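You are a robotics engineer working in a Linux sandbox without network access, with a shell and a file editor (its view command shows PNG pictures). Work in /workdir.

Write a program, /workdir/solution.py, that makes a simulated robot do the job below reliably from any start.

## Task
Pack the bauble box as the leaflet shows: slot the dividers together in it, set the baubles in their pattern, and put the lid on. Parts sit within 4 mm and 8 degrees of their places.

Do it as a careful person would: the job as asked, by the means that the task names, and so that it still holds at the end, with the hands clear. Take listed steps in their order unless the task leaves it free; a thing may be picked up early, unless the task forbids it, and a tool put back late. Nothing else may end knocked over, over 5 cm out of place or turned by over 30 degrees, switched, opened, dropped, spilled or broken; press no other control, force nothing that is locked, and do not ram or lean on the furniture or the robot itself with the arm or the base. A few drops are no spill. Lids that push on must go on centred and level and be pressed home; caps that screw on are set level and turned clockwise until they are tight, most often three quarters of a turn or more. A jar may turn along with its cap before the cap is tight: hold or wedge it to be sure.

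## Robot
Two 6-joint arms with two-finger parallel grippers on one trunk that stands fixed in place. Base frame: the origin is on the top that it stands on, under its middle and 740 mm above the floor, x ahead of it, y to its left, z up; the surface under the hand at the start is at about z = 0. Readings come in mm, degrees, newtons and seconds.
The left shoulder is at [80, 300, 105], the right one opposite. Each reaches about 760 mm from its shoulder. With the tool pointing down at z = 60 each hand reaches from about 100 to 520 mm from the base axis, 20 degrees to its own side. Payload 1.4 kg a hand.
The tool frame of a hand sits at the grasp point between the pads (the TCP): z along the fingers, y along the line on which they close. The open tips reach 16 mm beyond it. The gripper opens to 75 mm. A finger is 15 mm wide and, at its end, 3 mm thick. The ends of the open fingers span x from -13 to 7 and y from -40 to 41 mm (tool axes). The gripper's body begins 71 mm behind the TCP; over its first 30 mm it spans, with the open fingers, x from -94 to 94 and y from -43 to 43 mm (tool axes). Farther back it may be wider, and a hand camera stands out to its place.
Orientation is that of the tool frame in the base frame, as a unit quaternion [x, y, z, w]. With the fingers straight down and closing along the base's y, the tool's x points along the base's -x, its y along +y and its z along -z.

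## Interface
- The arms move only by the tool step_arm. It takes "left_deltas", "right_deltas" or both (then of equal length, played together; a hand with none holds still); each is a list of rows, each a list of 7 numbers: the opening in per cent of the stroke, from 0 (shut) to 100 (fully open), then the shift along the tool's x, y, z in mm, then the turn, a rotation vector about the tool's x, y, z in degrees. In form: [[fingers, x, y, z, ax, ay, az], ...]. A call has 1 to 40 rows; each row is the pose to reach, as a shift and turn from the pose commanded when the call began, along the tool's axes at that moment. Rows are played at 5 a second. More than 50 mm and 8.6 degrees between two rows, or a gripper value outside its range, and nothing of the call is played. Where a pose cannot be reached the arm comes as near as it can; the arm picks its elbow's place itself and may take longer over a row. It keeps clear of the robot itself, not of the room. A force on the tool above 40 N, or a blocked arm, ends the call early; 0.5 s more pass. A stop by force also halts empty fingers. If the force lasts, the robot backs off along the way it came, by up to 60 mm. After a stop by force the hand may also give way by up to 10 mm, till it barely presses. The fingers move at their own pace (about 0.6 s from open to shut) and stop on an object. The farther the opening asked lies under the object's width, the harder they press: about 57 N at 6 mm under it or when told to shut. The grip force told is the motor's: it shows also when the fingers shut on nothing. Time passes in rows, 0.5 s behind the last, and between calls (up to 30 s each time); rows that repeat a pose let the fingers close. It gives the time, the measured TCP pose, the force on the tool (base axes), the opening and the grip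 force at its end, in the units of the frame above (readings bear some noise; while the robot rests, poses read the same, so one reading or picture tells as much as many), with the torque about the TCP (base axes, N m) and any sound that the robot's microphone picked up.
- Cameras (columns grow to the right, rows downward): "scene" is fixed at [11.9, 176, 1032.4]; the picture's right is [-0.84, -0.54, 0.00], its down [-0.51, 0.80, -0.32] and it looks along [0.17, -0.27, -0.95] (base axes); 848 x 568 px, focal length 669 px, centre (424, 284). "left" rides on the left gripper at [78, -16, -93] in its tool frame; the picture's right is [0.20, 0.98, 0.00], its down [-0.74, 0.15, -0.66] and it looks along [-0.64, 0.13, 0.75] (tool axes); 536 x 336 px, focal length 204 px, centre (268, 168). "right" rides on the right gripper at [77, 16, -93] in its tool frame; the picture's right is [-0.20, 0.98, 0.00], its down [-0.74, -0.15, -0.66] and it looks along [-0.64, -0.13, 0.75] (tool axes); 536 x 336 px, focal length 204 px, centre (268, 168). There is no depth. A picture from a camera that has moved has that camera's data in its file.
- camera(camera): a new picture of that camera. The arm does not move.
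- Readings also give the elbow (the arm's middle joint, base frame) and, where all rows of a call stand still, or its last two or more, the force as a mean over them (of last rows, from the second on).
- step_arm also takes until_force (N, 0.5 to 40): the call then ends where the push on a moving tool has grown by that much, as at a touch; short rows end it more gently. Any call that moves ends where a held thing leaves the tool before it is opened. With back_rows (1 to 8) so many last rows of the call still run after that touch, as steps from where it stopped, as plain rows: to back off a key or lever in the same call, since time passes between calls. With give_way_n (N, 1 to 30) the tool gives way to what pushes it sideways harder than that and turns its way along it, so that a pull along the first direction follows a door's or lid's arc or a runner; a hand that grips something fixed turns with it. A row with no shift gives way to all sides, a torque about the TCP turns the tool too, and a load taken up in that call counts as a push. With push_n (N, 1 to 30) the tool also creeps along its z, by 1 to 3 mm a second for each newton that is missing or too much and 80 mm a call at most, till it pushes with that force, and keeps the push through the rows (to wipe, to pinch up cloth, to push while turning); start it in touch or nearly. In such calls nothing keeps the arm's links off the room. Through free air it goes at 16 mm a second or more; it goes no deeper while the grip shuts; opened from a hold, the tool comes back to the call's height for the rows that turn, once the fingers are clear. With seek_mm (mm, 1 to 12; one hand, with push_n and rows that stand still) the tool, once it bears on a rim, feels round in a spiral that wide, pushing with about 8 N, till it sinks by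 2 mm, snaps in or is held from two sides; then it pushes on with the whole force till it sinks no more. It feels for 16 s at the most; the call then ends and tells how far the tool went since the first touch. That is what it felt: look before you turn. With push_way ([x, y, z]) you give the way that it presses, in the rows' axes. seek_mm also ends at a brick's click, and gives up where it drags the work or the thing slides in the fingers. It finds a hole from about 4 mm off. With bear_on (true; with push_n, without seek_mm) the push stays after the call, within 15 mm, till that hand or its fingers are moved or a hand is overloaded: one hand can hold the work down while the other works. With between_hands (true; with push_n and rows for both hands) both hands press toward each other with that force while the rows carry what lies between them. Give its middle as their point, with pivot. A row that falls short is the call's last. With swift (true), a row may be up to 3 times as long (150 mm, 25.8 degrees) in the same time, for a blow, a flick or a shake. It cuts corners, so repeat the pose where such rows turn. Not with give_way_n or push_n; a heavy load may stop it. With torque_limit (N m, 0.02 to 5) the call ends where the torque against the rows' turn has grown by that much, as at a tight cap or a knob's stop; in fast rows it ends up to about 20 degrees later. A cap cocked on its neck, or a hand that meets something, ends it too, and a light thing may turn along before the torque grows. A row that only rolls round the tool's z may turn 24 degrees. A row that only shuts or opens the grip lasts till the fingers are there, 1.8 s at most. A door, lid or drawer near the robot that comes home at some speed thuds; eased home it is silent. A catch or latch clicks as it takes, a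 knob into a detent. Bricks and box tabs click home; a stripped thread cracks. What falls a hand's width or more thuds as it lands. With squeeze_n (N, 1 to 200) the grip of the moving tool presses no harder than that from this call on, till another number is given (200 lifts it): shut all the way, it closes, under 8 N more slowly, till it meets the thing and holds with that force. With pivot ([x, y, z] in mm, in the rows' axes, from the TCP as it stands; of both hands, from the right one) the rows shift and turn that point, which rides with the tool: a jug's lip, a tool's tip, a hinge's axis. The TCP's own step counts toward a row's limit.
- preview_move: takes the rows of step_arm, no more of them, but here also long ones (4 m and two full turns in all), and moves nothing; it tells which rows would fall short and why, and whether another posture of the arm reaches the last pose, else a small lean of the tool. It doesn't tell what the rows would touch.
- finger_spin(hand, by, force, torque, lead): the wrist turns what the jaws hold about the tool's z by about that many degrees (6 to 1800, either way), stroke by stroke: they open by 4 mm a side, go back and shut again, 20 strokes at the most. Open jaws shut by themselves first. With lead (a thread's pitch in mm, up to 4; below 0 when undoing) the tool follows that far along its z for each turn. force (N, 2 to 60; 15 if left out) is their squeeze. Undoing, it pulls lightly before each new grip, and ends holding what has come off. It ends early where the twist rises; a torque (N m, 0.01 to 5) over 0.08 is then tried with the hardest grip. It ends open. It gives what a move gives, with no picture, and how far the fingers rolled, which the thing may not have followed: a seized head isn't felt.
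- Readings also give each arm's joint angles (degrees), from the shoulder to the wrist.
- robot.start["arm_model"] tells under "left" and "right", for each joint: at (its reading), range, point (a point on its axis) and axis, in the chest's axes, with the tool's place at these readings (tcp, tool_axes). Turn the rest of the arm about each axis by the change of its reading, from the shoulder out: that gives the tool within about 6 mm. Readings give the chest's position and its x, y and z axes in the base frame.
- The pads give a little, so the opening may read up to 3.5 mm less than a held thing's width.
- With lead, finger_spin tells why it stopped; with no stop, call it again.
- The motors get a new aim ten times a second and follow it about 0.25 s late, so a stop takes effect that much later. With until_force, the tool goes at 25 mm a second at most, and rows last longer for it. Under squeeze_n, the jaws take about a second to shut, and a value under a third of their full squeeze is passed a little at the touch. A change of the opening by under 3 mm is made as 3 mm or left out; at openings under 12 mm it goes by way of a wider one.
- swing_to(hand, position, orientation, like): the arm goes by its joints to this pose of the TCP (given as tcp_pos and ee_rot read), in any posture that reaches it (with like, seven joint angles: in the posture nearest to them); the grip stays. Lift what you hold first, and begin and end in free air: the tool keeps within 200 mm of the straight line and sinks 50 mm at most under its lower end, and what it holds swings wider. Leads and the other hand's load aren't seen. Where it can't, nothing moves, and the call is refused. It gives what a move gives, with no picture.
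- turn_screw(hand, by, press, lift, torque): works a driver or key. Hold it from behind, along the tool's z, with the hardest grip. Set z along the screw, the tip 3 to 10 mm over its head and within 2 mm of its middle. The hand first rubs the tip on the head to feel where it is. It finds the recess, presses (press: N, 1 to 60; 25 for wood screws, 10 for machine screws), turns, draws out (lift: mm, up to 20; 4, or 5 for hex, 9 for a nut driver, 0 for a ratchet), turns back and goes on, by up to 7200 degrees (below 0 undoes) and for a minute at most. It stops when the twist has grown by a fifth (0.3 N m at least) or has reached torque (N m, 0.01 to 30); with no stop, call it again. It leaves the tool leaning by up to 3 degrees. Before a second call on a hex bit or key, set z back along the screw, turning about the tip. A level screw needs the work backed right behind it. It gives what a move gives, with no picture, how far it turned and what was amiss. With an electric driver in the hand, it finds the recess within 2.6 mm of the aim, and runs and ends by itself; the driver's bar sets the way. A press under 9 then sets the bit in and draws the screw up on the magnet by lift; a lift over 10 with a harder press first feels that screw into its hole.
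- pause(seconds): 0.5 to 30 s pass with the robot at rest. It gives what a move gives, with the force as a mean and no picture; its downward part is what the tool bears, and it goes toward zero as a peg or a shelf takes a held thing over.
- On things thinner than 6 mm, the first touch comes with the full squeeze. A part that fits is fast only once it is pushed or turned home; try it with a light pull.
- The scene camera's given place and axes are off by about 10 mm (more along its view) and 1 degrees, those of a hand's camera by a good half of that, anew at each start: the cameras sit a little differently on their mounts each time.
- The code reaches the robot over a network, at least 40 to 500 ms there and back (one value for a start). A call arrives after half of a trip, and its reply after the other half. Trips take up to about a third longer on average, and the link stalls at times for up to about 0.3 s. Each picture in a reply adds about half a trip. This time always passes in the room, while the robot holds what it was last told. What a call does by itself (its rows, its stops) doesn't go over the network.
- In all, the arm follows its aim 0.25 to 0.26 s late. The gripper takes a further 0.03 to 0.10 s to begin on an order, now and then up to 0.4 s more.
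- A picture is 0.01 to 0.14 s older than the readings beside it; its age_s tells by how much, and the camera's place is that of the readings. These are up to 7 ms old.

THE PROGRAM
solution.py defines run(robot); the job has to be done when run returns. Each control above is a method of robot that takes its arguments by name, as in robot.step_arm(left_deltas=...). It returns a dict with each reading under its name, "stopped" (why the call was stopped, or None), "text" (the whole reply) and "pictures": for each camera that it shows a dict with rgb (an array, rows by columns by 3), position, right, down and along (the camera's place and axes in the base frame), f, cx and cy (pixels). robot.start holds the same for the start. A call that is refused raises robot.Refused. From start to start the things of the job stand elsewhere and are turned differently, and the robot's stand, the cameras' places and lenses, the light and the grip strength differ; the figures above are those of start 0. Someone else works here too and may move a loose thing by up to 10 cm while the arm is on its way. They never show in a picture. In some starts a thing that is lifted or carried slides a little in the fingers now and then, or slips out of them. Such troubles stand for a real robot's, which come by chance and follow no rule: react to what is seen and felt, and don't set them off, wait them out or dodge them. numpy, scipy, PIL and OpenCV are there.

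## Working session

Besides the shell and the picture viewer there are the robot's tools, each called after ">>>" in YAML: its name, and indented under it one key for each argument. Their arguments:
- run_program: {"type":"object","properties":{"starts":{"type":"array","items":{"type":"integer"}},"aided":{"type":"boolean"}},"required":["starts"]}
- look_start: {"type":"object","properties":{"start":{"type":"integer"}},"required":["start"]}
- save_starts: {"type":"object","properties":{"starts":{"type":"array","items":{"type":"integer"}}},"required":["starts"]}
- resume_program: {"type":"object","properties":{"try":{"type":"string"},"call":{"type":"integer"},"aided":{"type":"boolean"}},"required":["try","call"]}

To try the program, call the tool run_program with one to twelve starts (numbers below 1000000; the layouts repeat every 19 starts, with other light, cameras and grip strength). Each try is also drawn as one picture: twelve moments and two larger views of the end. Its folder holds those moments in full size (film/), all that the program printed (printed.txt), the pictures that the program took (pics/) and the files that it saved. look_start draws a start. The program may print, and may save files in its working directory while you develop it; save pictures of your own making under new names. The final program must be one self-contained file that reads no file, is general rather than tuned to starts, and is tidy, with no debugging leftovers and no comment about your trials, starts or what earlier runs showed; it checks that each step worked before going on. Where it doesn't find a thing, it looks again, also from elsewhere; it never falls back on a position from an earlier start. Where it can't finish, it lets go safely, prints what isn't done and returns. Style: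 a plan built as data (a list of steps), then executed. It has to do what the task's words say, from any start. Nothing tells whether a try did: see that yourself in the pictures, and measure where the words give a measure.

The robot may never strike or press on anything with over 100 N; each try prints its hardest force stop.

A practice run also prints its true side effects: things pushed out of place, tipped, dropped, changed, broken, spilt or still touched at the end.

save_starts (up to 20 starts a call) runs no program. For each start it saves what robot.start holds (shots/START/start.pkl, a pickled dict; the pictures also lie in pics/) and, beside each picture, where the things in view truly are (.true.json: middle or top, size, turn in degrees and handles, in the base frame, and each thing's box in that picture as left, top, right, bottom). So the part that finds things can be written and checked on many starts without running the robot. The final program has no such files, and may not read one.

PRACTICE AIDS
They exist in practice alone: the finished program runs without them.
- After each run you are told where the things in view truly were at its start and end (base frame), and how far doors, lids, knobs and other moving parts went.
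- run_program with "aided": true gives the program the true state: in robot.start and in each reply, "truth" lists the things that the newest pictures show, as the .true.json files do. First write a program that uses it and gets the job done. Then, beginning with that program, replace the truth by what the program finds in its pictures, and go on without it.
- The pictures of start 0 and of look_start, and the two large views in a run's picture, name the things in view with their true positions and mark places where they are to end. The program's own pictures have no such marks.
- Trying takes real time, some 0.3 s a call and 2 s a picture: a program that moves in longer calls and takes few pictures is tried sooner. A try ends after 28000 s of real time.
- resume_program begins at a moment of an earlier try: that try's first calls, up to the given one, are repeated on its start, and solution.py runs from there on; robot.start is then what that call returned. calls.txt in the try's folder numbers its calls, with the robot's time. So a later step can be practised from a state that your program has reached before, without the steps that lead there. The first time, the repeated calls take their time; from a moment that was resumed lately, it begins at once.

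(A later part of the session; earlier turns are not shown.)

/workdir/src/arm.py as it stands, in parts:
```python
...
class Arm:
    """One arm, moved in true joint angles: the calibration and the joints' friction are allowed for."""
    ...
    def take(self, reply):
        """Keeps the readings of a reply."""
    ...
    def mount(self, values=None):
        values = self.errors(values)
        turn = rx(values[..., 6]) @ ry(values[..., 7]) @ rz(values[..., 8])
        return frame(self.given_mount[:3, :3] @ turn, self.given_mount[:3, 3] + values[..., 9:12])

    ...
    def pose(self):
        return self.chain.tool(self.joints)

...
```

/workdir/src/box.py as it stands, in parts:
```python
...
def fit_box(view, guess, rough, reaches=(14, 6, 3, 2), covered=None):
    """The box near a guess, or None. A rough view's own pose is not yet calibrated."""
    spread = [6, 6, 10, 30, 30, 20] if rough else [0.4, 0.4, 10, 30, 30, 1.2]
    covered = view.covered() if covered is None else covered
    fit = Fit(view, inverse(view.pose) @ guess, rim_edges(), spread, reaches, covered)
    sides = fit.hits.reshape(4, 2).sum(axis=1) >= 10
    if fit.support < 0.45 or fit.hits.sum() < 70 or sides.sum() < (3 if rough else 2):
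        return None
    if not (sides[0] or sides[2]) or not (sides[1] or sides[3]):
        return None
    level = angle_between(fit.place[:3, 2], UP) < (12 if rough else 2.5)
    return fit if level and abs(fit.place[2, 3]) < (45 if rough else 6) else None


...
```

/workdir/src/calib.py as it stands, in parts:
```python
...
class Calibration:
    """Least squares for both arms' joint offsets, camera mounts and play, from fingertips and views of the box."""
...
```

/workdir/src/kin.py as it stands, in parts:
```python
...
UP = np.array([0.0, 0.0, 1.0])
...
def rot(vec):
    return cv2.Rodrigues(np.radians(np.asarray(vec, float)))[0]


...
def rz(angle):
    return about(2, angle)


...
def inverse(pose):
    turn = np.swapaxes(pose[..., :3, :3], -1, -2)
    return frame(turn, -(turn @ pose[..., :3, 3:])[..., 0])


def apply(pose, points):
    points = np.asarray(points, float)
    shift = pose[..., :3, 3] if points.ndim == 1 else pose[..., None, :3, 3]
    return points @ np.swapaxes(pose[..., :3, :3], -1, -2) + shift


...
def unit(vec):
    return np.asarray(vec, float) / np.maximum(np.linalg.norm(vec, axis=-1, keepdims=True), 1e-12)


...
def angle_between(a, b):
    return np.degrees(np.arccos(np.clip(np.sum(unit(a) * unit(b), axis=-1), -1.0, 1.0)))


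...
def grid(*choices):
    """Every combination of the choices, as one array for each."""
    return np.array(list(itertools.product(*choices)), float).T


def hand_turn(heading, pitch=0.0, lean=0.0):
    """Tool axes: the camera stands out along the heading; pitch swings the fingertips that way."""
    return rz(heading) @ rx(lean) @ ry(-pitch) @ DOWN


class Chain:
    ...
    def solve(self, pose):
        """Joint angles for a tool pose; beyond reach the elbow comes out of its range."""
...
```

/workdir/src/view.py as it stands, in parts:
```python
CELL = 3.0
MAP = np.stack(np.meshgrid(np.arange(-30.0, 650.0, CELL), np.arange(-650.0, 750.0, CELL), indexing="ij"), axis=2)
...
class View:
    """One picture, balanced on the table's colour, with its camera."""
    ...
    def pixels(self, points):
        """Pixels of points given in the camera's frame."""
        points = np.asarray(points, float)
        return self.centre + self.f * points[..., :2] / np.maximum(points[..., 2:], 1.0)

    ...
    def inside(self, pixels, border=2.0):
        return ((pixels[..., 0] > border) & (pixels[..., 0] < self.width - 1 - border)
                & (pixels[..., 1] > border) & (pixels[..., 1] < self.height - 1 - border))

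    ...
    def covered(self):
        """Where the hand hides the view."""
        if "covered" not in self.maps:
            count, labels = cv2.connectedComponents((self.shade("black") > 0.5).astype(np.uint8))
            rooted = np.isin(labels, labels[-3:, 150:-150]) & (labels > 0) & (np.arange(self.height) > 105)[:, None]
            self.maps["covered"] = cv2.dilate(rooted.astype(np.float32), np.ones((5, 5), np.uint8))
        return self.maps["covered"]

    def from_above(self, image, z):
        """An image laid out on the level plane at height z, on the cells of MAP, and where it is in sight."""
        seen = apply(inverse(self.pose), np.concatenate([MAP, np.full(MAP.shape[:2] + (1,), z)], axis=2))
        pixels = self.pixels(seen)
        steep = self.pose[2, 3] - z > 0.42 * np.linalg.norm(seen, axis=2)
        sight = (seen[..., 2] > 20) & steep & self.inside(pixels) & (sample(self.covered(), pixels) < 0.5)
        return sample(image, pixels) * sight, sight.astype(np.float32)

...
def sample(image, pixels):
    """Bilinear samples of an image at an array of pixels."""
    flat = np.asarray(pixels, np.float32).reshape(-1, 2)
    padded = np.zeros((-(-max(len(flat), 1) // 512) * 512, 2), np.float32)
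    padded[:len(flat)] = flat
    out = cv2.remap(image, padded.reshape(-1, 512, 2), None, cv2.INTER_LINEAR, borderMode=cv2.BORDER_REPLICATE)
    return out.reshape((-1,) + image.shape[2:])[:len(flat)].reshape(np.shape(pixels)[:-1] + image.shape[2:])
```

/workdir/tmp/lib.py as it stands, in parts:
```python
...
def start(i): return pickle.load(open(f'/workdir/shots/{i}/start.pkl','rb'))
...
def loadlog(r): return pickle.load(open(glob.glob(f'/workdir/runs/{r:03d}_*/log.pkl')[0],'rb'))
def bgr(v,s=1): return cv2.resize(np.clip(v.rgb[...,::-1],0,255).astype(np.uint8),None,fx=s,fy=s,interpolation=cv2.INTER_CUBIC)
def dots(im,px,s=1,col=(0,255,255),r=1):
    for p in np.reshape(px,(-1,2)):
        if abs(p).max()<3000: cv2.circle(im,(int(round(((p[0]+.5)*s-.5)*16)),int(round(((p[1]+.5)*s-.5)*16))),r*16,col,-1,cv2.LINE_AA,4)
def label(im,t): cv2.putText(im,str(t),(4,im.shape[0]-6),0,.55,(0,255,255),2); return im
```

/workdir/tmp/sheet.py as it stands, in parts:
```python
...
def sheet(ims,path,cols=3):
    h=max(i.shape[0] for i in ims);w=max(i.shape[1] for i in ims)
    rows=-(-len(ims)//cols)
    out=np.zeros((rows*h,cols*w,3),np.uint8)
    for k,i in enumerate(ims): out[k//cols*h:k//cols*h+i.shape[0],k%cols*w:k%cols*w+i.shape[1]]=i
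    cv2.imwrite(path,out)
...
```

View /workdir/tmp/s.png

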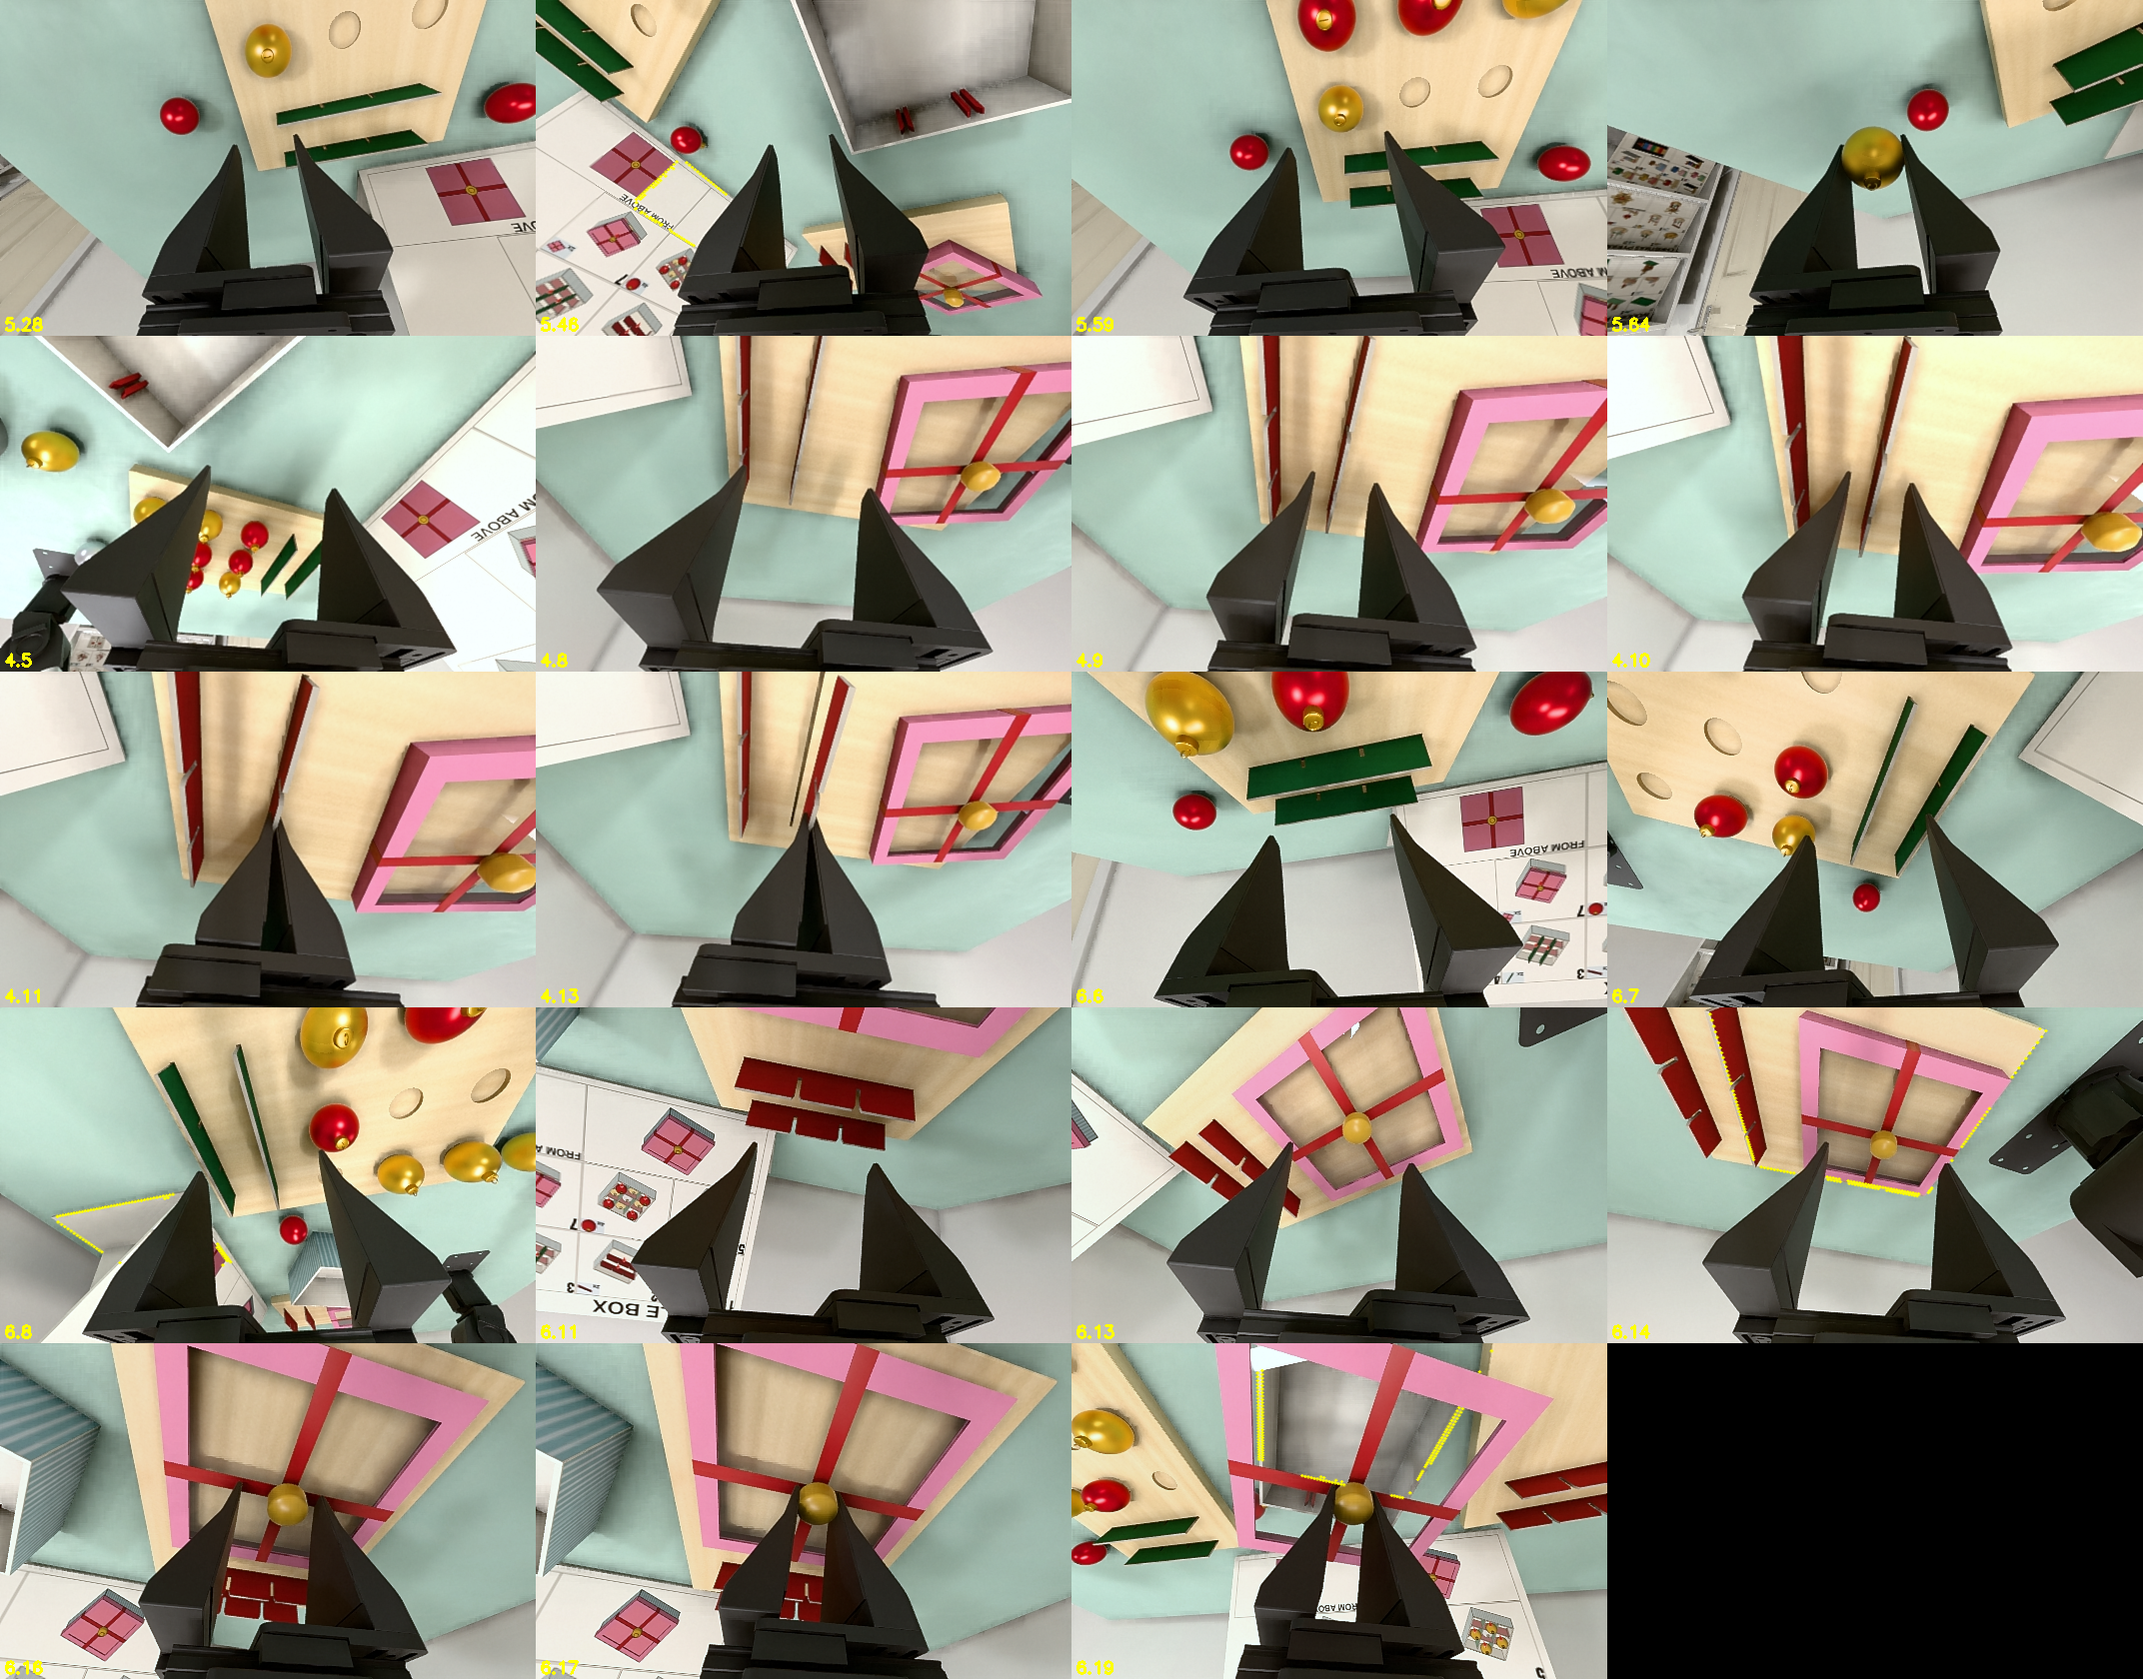

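```bash
cd /workdir; sed -i 's/the camera stands out along the heading; pitch/the camera looks along the heading; pitch/' src/kin.py
sed -i 's/if fit.support < 0.45 or/if fit.support < (0.65 if rough else 0.45) or/' src/box.py
cat > src/bauble.py <<'E'


BALL, CAP_RADIUS, CAP_TOP = 18.0, 5.0, 24.0
ON_TABLE, IN_DIMPLE, IN_BOX = 18.0, 30.0, 21.0
BAUBLE_SHADES = {"red": "red", "gold": "gold", "silver": "plain"}


class Sphere:
    """A ball's outline fitted in a picture. Its centre comes from the outline's size, weighed against a known height."""

    def __init__(self, view, guess, colour, reach=0.4, height=None, radius=BALL):
        self.view, self.colour = view, colour
        seen = apply(inverse(view.pose), guess)
        way, size = unit(seen), radius / np.sqrt(max(seen @ seen - radius ** 2, 1.0))
        ring = rz(np.arange(0.0, 360.0, 6.0))[:, :2, 0]
        for span in (reach, 0.12):
            axes = rot(unit(np.cross(UP, way)) * angle_between(UP, way))
            pixel = way[2] ** 1.5 / (view.f * size)
            span = max(span, 2.5 * pixel)
            steps = np.linspace(1 - span, 1 + span, 2 * int(span / max(0.5 * pixel, 0.012)) + 1)
            strength, sight = self.edges(axes, size, ring, steps, pixel)
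            shift, grown, on_edge = self.circle(strength, ring, steps, span, pixel)
            way, size = unit(axes @ np.r_[size * shift, 1.0]), size * grown
        self.sight, self.support = sight.mean(), on_edge.sum() / max(sight.sum(), 1)
        self.ray, distance = view.pose[:3, :3] @ way, radius * np.sqrt(1 + size ** -2.0)
        self.doubt = distance * np.hypot(0.25 * pixel, 0.006) / max(self.sight * self.support, 0.1)
        self.free = view.pose[:3, 3] + distance * self.ray
        self.centre = self.free if height is None else self.at_height(height)
        inner = np.c_[size * np.vstack([0.45 * ring, 0.75 * ring]), np.ones(2 * len(ring))]
        pixels = view.pixels(inner @ rot(unit(np.cross(UP, way)) * angle_between(UP, way)).T)
        clear = view.inside(pixels) & (sample(view.covered(), pixels) < 0.5)
        self.filled = sample(view.shade(BAUBLE_SHADES[colour]), pixels)[clear].sum() / max(clear.sum(), 30)

    def edges(self, axes, size, ring, steps, pixel):
        """Strength of the outline along each spoke, and which spokes are in sight."""
        def spots(radii):
            flat = size * ring[:, None, :] * radii[None, :, None]
            return self.view.pixels(np.concatenate([flat, np.ones_like(flat[..., :1])], axis=2) @ axes.T)

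        view, inner, outer = self.view, spots(steps - 0.8 * pixel), spots(steps + 0.8 * pixel)
        change = (sample(view.soft, outer) - sample(view.soft, inner)) / view.level
        strength = np.linalg.norm(change - 0.7 * change.mean(axis=2, keepdims=True), axis=2)
        shade = view.shade(BAUBLE_SHADES[self.colour])
        within, beyond = sample(shade, spots(steps - 2.5 * pixel)), sample(shade, spots(steps + 2.5 * pixel))
        strength *= np.clip(1.0 + within - beyond, 0.0, 2.0) * (0.3 + 0.7 * np.minimum(2 * within, 1.0))
        sight = view.inside(outer) & (sample(view.covered(), outer) < 0.5)
        return strength * sight, sight[:, len(steps) // 2]

    @staticmethod
    def circle(strength, ring, steps, span, pixel):
        """The circle that runs along most edges: its shift and size, and the spokes that bear it out."""
        index, pitch = np.arange(len(ring)), steps[1] - steps[0]
        tries = grid(*[np.linspace(-0.75, 0.75, 11) * span] * 2, np.linspace(-0.4, 0.4, 7) * span).T
        basis = np.c_[ring, np.ones(len(ring))]
        width = 2 * int(0.075 * span / pitch) + 1
        votes = cv2.dilate(np.minimum(strength, 0.2).astype(np.float32), np.ones((1, width), np.uint8))
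        spots = np.rint((tries @ basis.T + span) / pitch).astype(int)
        total = (votes[index, np.clip(spots, 0, len(steps) - 1)] * (spots >= 0) * (spots < len(steps))).sum(axis=1)
        best = tries[np.argmax(total * (1 - 0.1 * np.sum(tries ** 2, axis=1) / span ** 2))]
        for window in (max(0.2 * span, 1.5 * pixel), 1.5 * pixel, 1.2 * pixel):
            near = np.abs(steps - 1 - (basis @ best)[:, None]) <= window + pitch
            peak = np.clip(np.argmax(strength * near, axis=1), 1, len(steps) - 2)
            before, top, after = (strength[index, peak + k] for k in (-1, 0, 1))
            found = steps[peak] - 1 + 0.5 * pitch * np.clip((after - before) / (2 * top - before - after + 1e-6), -1, 1)
            good = (top > 0.04) & (top >= before) & (top >= after)
            for _ in range(3):
                weight = good * np.minimum(top, 0.2) / (1 + ((found - basis @ best) / (0.5 * window)) ** 2) ** 2
                best = best + np.linalg.solve(basis.T @ (basis * weight[:, None]) + 0.01 * np.eye(3),
                                              basis.T @ (weight * (found - basis @ best)))
        return best[:2], 1 + best[2], good & (np.abs(found - basis @ best) < max(0.7 * pixel, 0.025))

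    def at_height(self, z, doubt=1.0):
        along = (z - self.free[2]) / min(self.ray[2], -0.05)
        return self.free + self.ray * along * self.doubt ** 2 / (self.doubt ** 2 + (doubt / self.ray[2]) ** 2)

    def sound(self, low=ON_TABLE, high=IN_DIMPLE):
        """Whether this looks like a bauble that rests between these heights."""
        slack = 4.0 + 3.0 * self.doubt * abs(self.ray[2])
        return (self.sight > 0.45 and self.support > 0.55 and self.filled > 0.5
                and low - slack < self.free[2] < high + slack)


def find_spheres(view, colour, allowed=None):
    """All baubles of a colour in a picture, within the allowed cells of the map."""
    laid, sight = view.from_above(view.shade(BAUBLE_SHADES[colour]), 24.0)
    distance = CELL * np.hypot(*np.meshgrid(*[np.arange(-12, 13)] * 2))
    disc, ring = np.float32(distance < 15), np.float32(np.abs(distance - 31) < 4)
    score = cv2.filter2D(laid, -1, disc / disc.sum() - 0.7 * ring / ring.sum())
    score, found = score if allowed is None else score * allowed, []
    for _ in range(16):
        cell = np.unravel_index(np.argmax(score), score.shape)
        if score[cell] < 0.38:
            break
        score[np.linalg.norm(MAP - MAP[cell], axis=2) < 22] = 0.0
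        sphere = Sphere(view, np.r_[MAP[cell], 24.0], colour)
        if sphere.sound() and all(angle_between(sphere.ray, other.ray) > 1.5 for other in found):
            found.append(sphere)
    return found
E
echo "kin.py view.py fit.py box.py tips.py calib.py bauble.py solids.py arm.py" > src/ORDER
cat > tmp/t14.py <<'E'
from lib import *
import time
class R: pass
log=loadlog(5); r=R(); r.start=start(11)
cal=Calibration(); a=Arm(r,'right',cal)
cal.values[13:]=[-1.78,0.6,0.6,2.6,0.95,0.8,0.09,-0.28,-0.16,-3.04,1.24,-5.21,-0.04]
cal.values[13:]=[-0.78,-0.27,2.2,1.84,0.77,1.1,0.09,-0.28,-0.16,-3.04,1.24,-5.21,-0.04]
ims=[]
def outline(v,c,R=18):
    s=apply(inverse(v.pose),c); w=unit(s); ax=rot(unit(np.cross(UP,w))*angle_between(UP,w)); size=R/np.sqrt(s@s-R*R)
    ring=rz(np.arange(0,360,15.))[:,:2,0]; return v.pixels(np.c_[size*ring,np.ones(len(ring))]@ax.T)
for k in [28,32,38,44,50,51,52,59,60,61,68,69]:
    e=log[k]; a.take(e['reading']); v=View(e['pic']); v.pose=a.pose@a.mount(); im=bgr(v); t=time.time()
    for col in ('red','gold','silver'):
        for s in find_spheres(v,col):
            T=[x for x in e['truth'] if x['name']==col+' bauble']; 
            tr=min(T,key=lambda x:np.linalg.norm(np.array(x['centre'])-s.free)) if T else None
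            print(k,col,'sight %.2f sup %.2f fill %.2f doubt %.1f'%(s.sight,s.support,s.filled,s.doubt),s.free,tr and (s.free-tr['centre']+[0,0,3*np.cos(np.radians(tr['tilt']))]).round(1))
            dots(im,outline(v,s.free),1,(255,0,0))
    print('  %.2f'%(time.time()-t)); ims.append(label(im,k))
sheet(ims,'tmp/s.png',4)
E
python3 tmp/t14.py
```

```text
  0.40
  0.43
  0.26
  0.30
50 red sight 1.00 sup 0.58 fill 0.97 doubt 14.1 [428.91 -76.19  30.1 ] [-20.1 -15.2  11.6]
50 gold sight 1.00 sup 0.62 fill 0.99 doubt 3.3 [ 209.06 -164.37   41.9 ] [-20.9  -8.4  11.9]
50 gold sight 1.00 sup 1.00 fill 0.97 doubt 3.1 [ 274.98 -163.44   33.93] [-17.   -7.4   3.9]
  0.41
51 gold sight 1.00 sup 0.83 fill 1.00 doubt 2.0 [ 211.59 -162.96   35.56] [-18.4  -7.    5.6]
51 gold sight 1.00 sup 0.77 fill 0.97 doubt 3.1 [ 273.05 -163.92   34.52] [-18.9  -7.9   4.5]
  0.57
52 gold sight 1.00 sup 0.75 fill 1.00 doubt 1.7 [ 211.99 -162.7    34.37] [-18.   -6.7   4.4]
  0.48
  0.43
60 gold sight 1.00 sup 0.92 fill 0.92 doubt 1.8 [ 331.93 -288.97   35.76] [-22.1  -5.    5.8]
  0.28
61 gold sight 1.00 sup 0.93 fill 0.92 doubt 1.4 [ 332.55 -289.03   33.2 ] [-21.5  -5.    3.2]
  0.21
68 red sight 1.00 sup 0.75 fill 0.99 doubt 7.2 [418.04 -80.63  37.24] [-31.  -19.6  18.8]
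68 gold sight 1.00 sup 0.68 fill 0.98 doubt 3.1 [ 270.93 -164.2    40.04] [-21.1  -8.2  10. ]
  0.41
69 gold sight 1.00 sup 0.93 fill 0.98 doubt 1.8 [ 273.39 -163.67   35.25] [-18.6  -7.7   5.3]
  0.30
```

View /workdir/tmp/s.png

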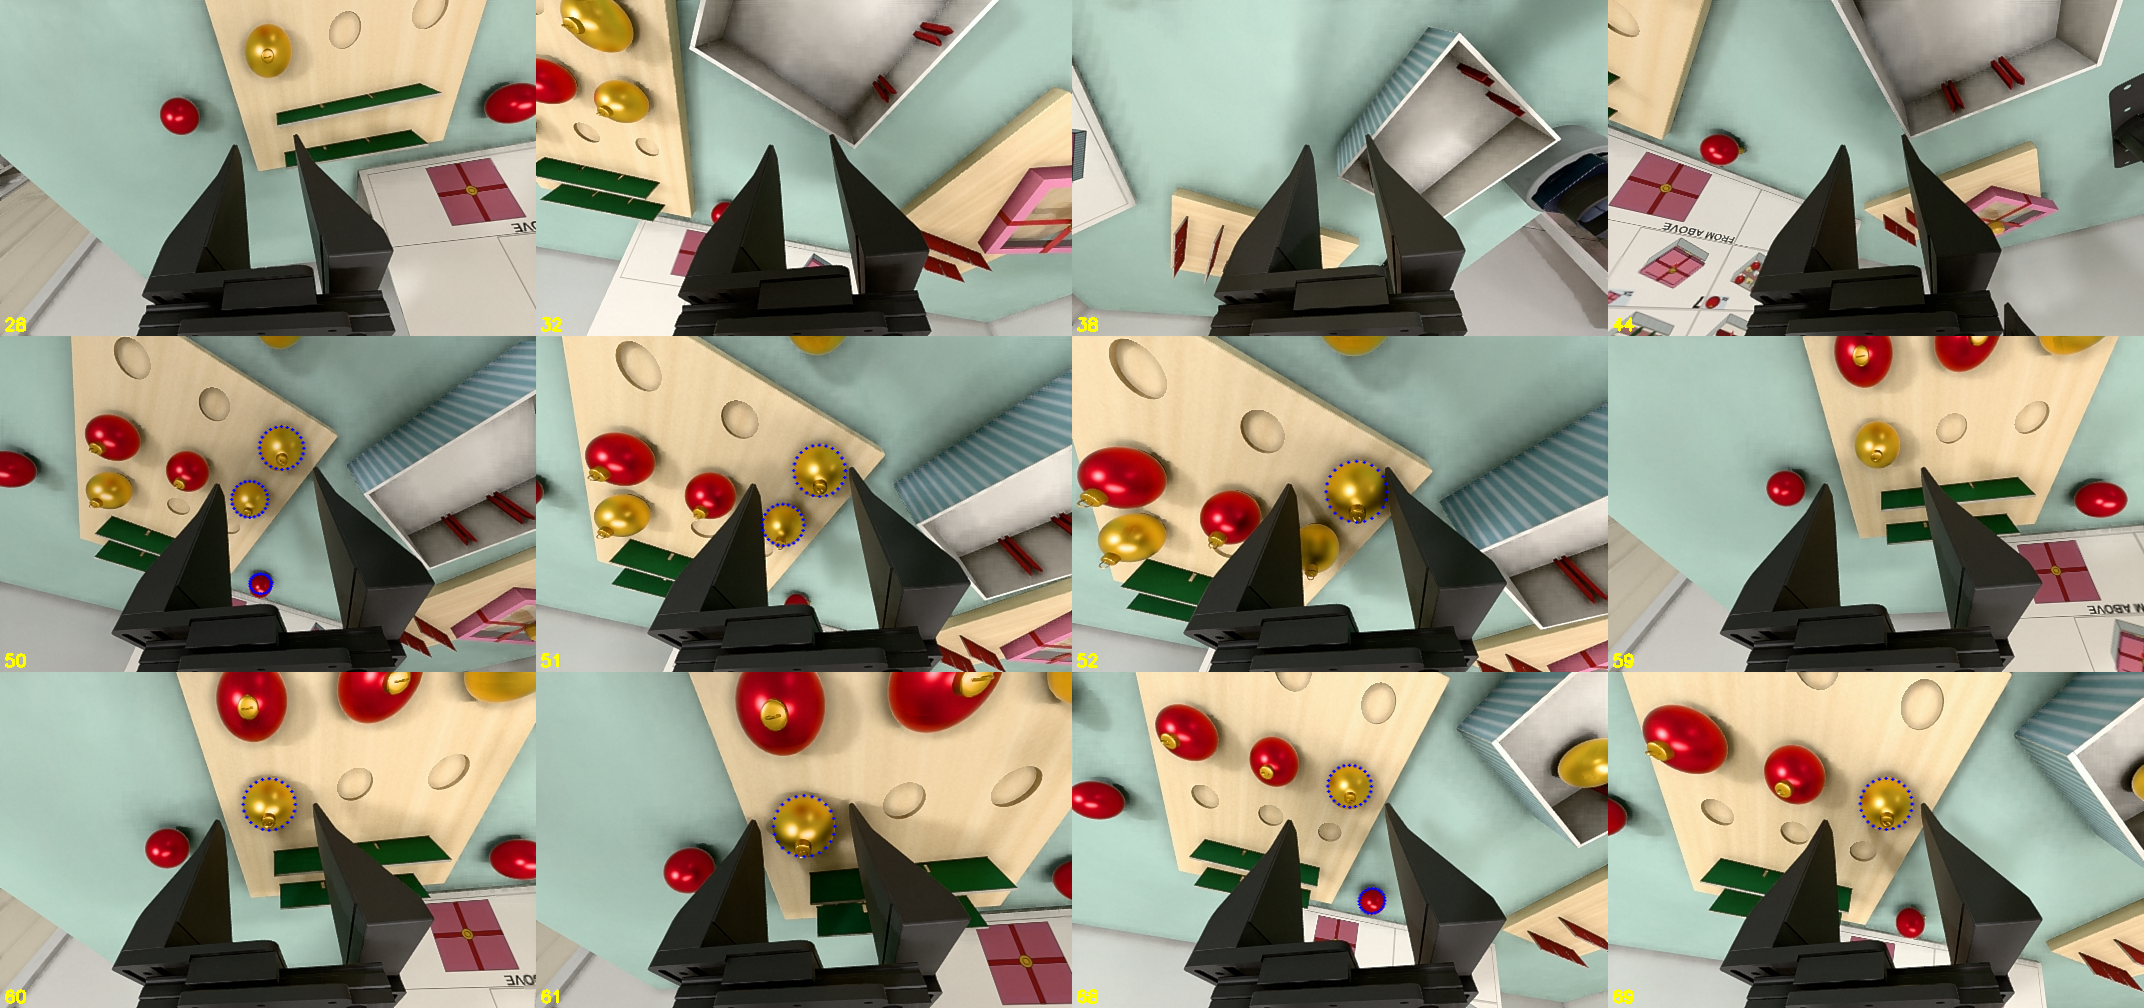

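```bash
cd /workdir; sed -i 's/^cal.values\[13:\]=\[-0.78.*/cal.values[13:]=[-1.82,1.08,-0.45,3.01,0.95,0.53,0.39,-0.17,-0.09,*(a.given_mount[:3,:3]@[1.65,4.29,-0.29]),0]\nSphere.sound=lambda s: s.support>.4/' tmp/t14.py; python3 tmp/t14.py | head -70
```

```text
28 gold sight 1.00 sup 0.42 fill 0.84 doubt 5.5 [ 335.76 -295.71   29.94] [-18.2 -11.7  -0.1]
  0.60
32 red sight 0.30 sup 0.44 fill 1.00 doubt 92.0 [ 562.85 -120.47  -61.73] [113.9 -59.5 -80.2]
  0.74
  0.34
  0.34
50 red sight 1.00 sup 0.48 fill 0.90 doubt 4.8 [ 269.36 -227.98   54.26] [-22.6  -8.   24.3]
50 red sight 1.00 sup 0.48 fill 0.99 doubt 22.6 [498.86 -49.71 -10.77] [ 49.9  11.3 -29.2]
50 gold sight 1.00 sup 0.53 fill 0.95 doubt 4.5 [ 222.65 -161.2    36.35] [-7.4 -5.2  6.3]
50 gold sight 1.00 sup 1.00 fill 0.97 doubt 3.1 [ 283.38 -162.92   36.7 ] [-8.6 -6.9  6.7]
  0.49
51 red sight 1.00 sup 0.45 fill 0.92 doubt 4.6 [ 279.51 -226.48   38.33] [-12.5  -6.5   8.3]
51 gold sight 1.00 sup 0.85 fill 1.00 doubt 1.9 [ 220.51 -161.51   38.79] [-9.5 -5.5  8.8]
51 gold sight 1.00 sup 0.77 fill 0.97 doubt 3.1 [ 282.13 -162.81   37.1 ] [-9.9 -6.8  7.1]
51 silver sight 0.03 sup 2.00 fill 0.00 doubt 33.8 [241.86  26.2   49.06] [ 99.9 353.2  31.1]
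  0.45
52 gold sight 1.00 sup 0.77 fill 1.00 doubt 1.7 [ 221.64 -160.81   36.64] [-8.4 -4.8  6.6]
52 gold sight 1.00 sup 0.50 fill 1.00 doubt 4.6 [ 292.19 -158.17   24.14] [ 0.2 -2.2 -5.9]
  0.43
59 red sight 1.00 sup 0.47 fill 1.00 doubt 8.7 [ 382.27 -407.63   11.8 ] [-11.7 -20.6  -6.7]
59 gold sight 1.00 sup 0.63 fill 0.93 doubt 3.2 [ 337.73 -294.06   42.32] [-16.3 -10.1  12.3]
  0.33
60 gold sight 1.00 sup 0.92 fill 0.92 doubt 1.8 [ 339.62 -294.45   36.94] [-14.4 -10.4   6.9]
60 silver sight 0.50 sup 0.50 fill 0.00 doubt 17.4 [ 494.07 -107.09   26.96] [352.1 219.9   9. ]
  0.31
61 gold sight 1.00 sup 0.85 fill 0.92 doubt 1.5 [ 340.85 -294.67   33.99] [-13.1 -10.7   4. ]
  0.43
68 red sight 1.00 sup 0.73 fill 1.00 doubt 7.7 [430.83 -81.9   35.8 ] [-18.2 -20.9  17.3]
68 red sight 1.00 sup 0.47 fill 0.77 doubt 4.4 [ 276.9  -228.31   42.54] [-15.1  -8.3  12.5]
68 gold sight 1.00 sup 0.68 fill 0.98 doubt 3.1 [ 280.04 -165.39   41.63] [-12.   -9.4  11.6]
  0.49
69 red sight 1.00 sup 0.45 fill 0.83 doubt 3.2 [ 278.24 -227.45   41.35] [-13.8  -7.4  11.3]
69 red sight 1.00 sup 0.58 fill 1.00 doubt 8.2 [436.27 -77.47  31.03] [-12.7 -16.5  12.6]
69 gold sight 1.00 sup 0.93 fill 0.98 doubt 1.8 [ 282.87 -164.75   37.01] [-9.1 -8.7  7. ]
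  0.44
```

```bash
cd /workdir; sed -i 's/np.maximum(points\[..., 2:\], 1.0)/np.maximum(points[..., 2:], 0.01)/' src/view.py; sed -i '/^Sphere.sound/d' tmp/t14.py; python3 tmp/t14.py | head -70
```

```text
28 red sight 1.00 sup 1.00 fill 0.99 doubt 3.5 [ 377.93 -399.39   20.76] [-16.1 -12.4   2.3]
28 red sight 0.72 sup 1.00 fill 0.97 doubt 5.3 [441.22 -82.33  18.29] [ -7.8 -21.3  -0.2]
28 gold sight 1.00 sup 1.00 fill 0.93 doubt 2.2 [ 342.26 -297.17   35.08] [-11.7 -13.2   5.1]
  0.44
32 red sight 0.58 sup 0.94 fill 0.92 doubt 5.9 [ 280.86 -216.01   36.41] [-11.1   4.    6.4]
32 gold sight 0.70 sup 0.95 fill 0.90 doubt 3.3 [ 221.78 -151.05   39.87] [-8.2  5.   9.9]
32 gold sight 1.00 sup 0.93 fill 0.89 doubt 3.3 [ 283.02 -155.64   36.31] [-9.   0.4  6.3]
  0.65
  0.39
44 red sight 1.00 sup 1.00 fill 0.93 doubt 4.9 [445.03 -69.04  20.81] [-4.  -8.   2.4]
  0.33
50 red sight 1.00 sup 0.92 fill 0.92 doubt 2.9 [ 282.9  -289.98   34.55] [-9.1 -6.   4.5]
50 red sight 1.00 sup 0.92 fill 0.87 doubt 3.1 [ 284.57 -225.93   34.04] [-7.4 -5.9  4. ]
50 red sight 0.60 sup 1.00 fill 0.99 doubt 7.4 [ 378.28 -392.19   23.21] [-15.7  -5.2   4.8]
50 red sight 1.00 sup 1.00 fill 0.98 doubt 8.0 [445.85 -73.27  18.49] [ -3.1 -12.3   0. ]
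50 gold sight 1.00 sup 1.00 fill 0.99 doubt 2.4 [ 223.45 -160.73   35.35] [-6.6 -4.7  5.4]
50 gold sight 1.00 sup 1.00 fill 0.97 doubt 3.1 [ 284.21 -162.43   35.49] [-7.8 -6.4  5.5]
50 gold sight 1.00 sup 0.60 fill 0.84 doubt 6.2 [ 340.96 -289.26   37.27] [-13.   -5.3   7.3]
  0.46
51 red sight 1.00 sup 0.87 fill 0.90 doubt 2.6 [ 286.19 -225.72   31.88] [-5.8 -5.7  1.9]
51 red sight 1.00 sup 0.92 fill 0.92 doubt 2.1 [ 277.47 -284.78   38.08] [-14.5  -0.8   8.1]
51 gold sight 1.00 sup 1.00 fill 1.00 doubt 1.7 [ 223.3  -160.39   34.76] [-6.7 -4.4  4.8]
51 gold sight 1.00 sup 0.93 fill 0.85 doubt 3.1 [ 339.39 -288.06   36.33] [-14.6  -4.1   6.3]
51 gold sight 1.00 sup 0.77 fill 0.97 doubt 3.2 [ 283.64 -162.05   34.76] [-8.4 -6.1  4.8]
  0.48
52 red sight 0.80 sup 0.79 fill 0.89 doubt 2.6 [ 277.92 -223.41   37.32] [-14.1  -3.4   7.3]
52 red sight 1.00 sup 0.97 fill 0.93 doubt 1.7 [ 277.58 -285.14   36.62] [-14.4  -1.1   6.6]
52 gold sight 1.00 sup 0.95 fill 0.87 doubt 2.6 [ 339.34 -288.22   35.36] [-14.7  -4.2   5.4]
52 gold sight 1.00 sup 0.83 fill 1.00 doubt 1.6 [ 222.77 -160.52   35.15] [-7.2 -4.5  5.2]
  0.38
59 red sight 1.00 sup 1.00 fill 0.99 doubt 3.5 [ 378.24 -397.34   21.59] [-15.8 -10.3   3.1]
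59 red sight 1.00 sup 1.00 fill 0.97 doubt 4.1 [440.96 -80.66  19.24] [ -8.  -19.7   0.8]
59 red sight 0.65 sup 0.85 fill 0.94 doubt 2.9 [ 281.51 -293.38   37.19] [-10.5  -9.4   7.2]
59 red sight 0.52 sup 0.87 fill 0.91 doubt 3.7 [ 283.11 -231.67   36.09] [ -8.9 -11.7   6.1]
59 gold sight 1.00 sup 1.00 fill 0.93 doubt 2.2 [ 342.03 -295.14   35.23] [-12.  -11.1   5.2]
  0.33
60 red sight 0.78 sup 0.91 fill 1.00 doubt 4.3 [ 381.39 -401.04   17.2 ] [-12.6 -14.   -1.3]
60 red sight 0.63 sup 0.95 fill 0.97 doubt 6.1 [441.99 -79.57  17.63] [ -7.  -18.6  -0.8]
60 red sight 0.72 sup 1.00 fill 0.86 doubt 1.6 [ 281.52 -293.13   36.15] [-10.5  -9.1   6.2]
60 red sight 0.57 sup 0.91 fill 0.80 doubt 2.3 [ 283.14 -231.56   34.64] [ -8.9 -11.6   4.6]
60 gold sight 1.00 sup 1.00 fill 0.93 doubt 1.7 [ 342.12 -294.99   33.98] [-11.9 -11.    4. ]
  0.31
61 red sight 0.60 sup 0.81 fill 1.00 doubt 5.1 [ 381.  -401.4   17.2] [-13.  -14.4  -1.3]
61 red sight 0.70 sup 0.98 fill 0.83 doubt 1.2 [ 281.21 -293.21   34.5 ] [-10.8  -9.2   4.5]
61 red sight 0.57 sup 0.91 fill 0.83 doubt 1.7 [ 282.85 -231.34   33.1 ] [ -9.1 -11.3   3.1]
61 gold sight 1.00 sup 0.75 fill 0.92 doubt 1.7 [ 341.51 -294.83   33.25] [-12.5 -10.8   3.3]
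  0.25
68 red sight 1.00 sup 1.00 fill 0.99 doubt 6.4 [446.6  -76.25  18.68] [ -2.4 -15.2   0.2]
68 red sight 0.77 sup 1.00 fill 0.98 doubt 5.1 [ 377.22 -393.76   22.96] [-16.8  -6.8   4.5]
68 red sight 1.00 sup 0.82 fill 0.80 doubt 2.5 [ 281.84 -225.66   38.24] [-10.2  -5.7   8.2]
68 gold sight 0.65 sup 0.85 fill 0.93 doubt 5.4 [211.94  18.27  23.74] [ 2.9 -6.7  2.2]
68 gold sight 1.00 sup 1.00 fill 0.97 doubt 2.3 [ 285.51 -164.03   34.66] [-6.5 -8.   4.7]
  0.43
69 red sight 1.00 sup 0.93 fill 0.94 doubt 1.7 [ 280.95 -286.91   37.03] [-11.   -2.9   7. ]
69 red sight 1.00 sup 0.85 fill 0.81 doubt 1.8 [ 282.45 -225.53   36.52] [-9.6 -5.5  6.5]
69 red sight 1.00 sup 0.98 fill 1.00 doubt 5.4 [444.56 -75.88  17.95] [ -4.4 -14.9  -0.5]
69 gold sight 1.00 sup 1.00 fill 0.98 doubt 1.7 [ 285.65 -164.01   33.34] [-6.4 -8.   3.3]
  0.29
```

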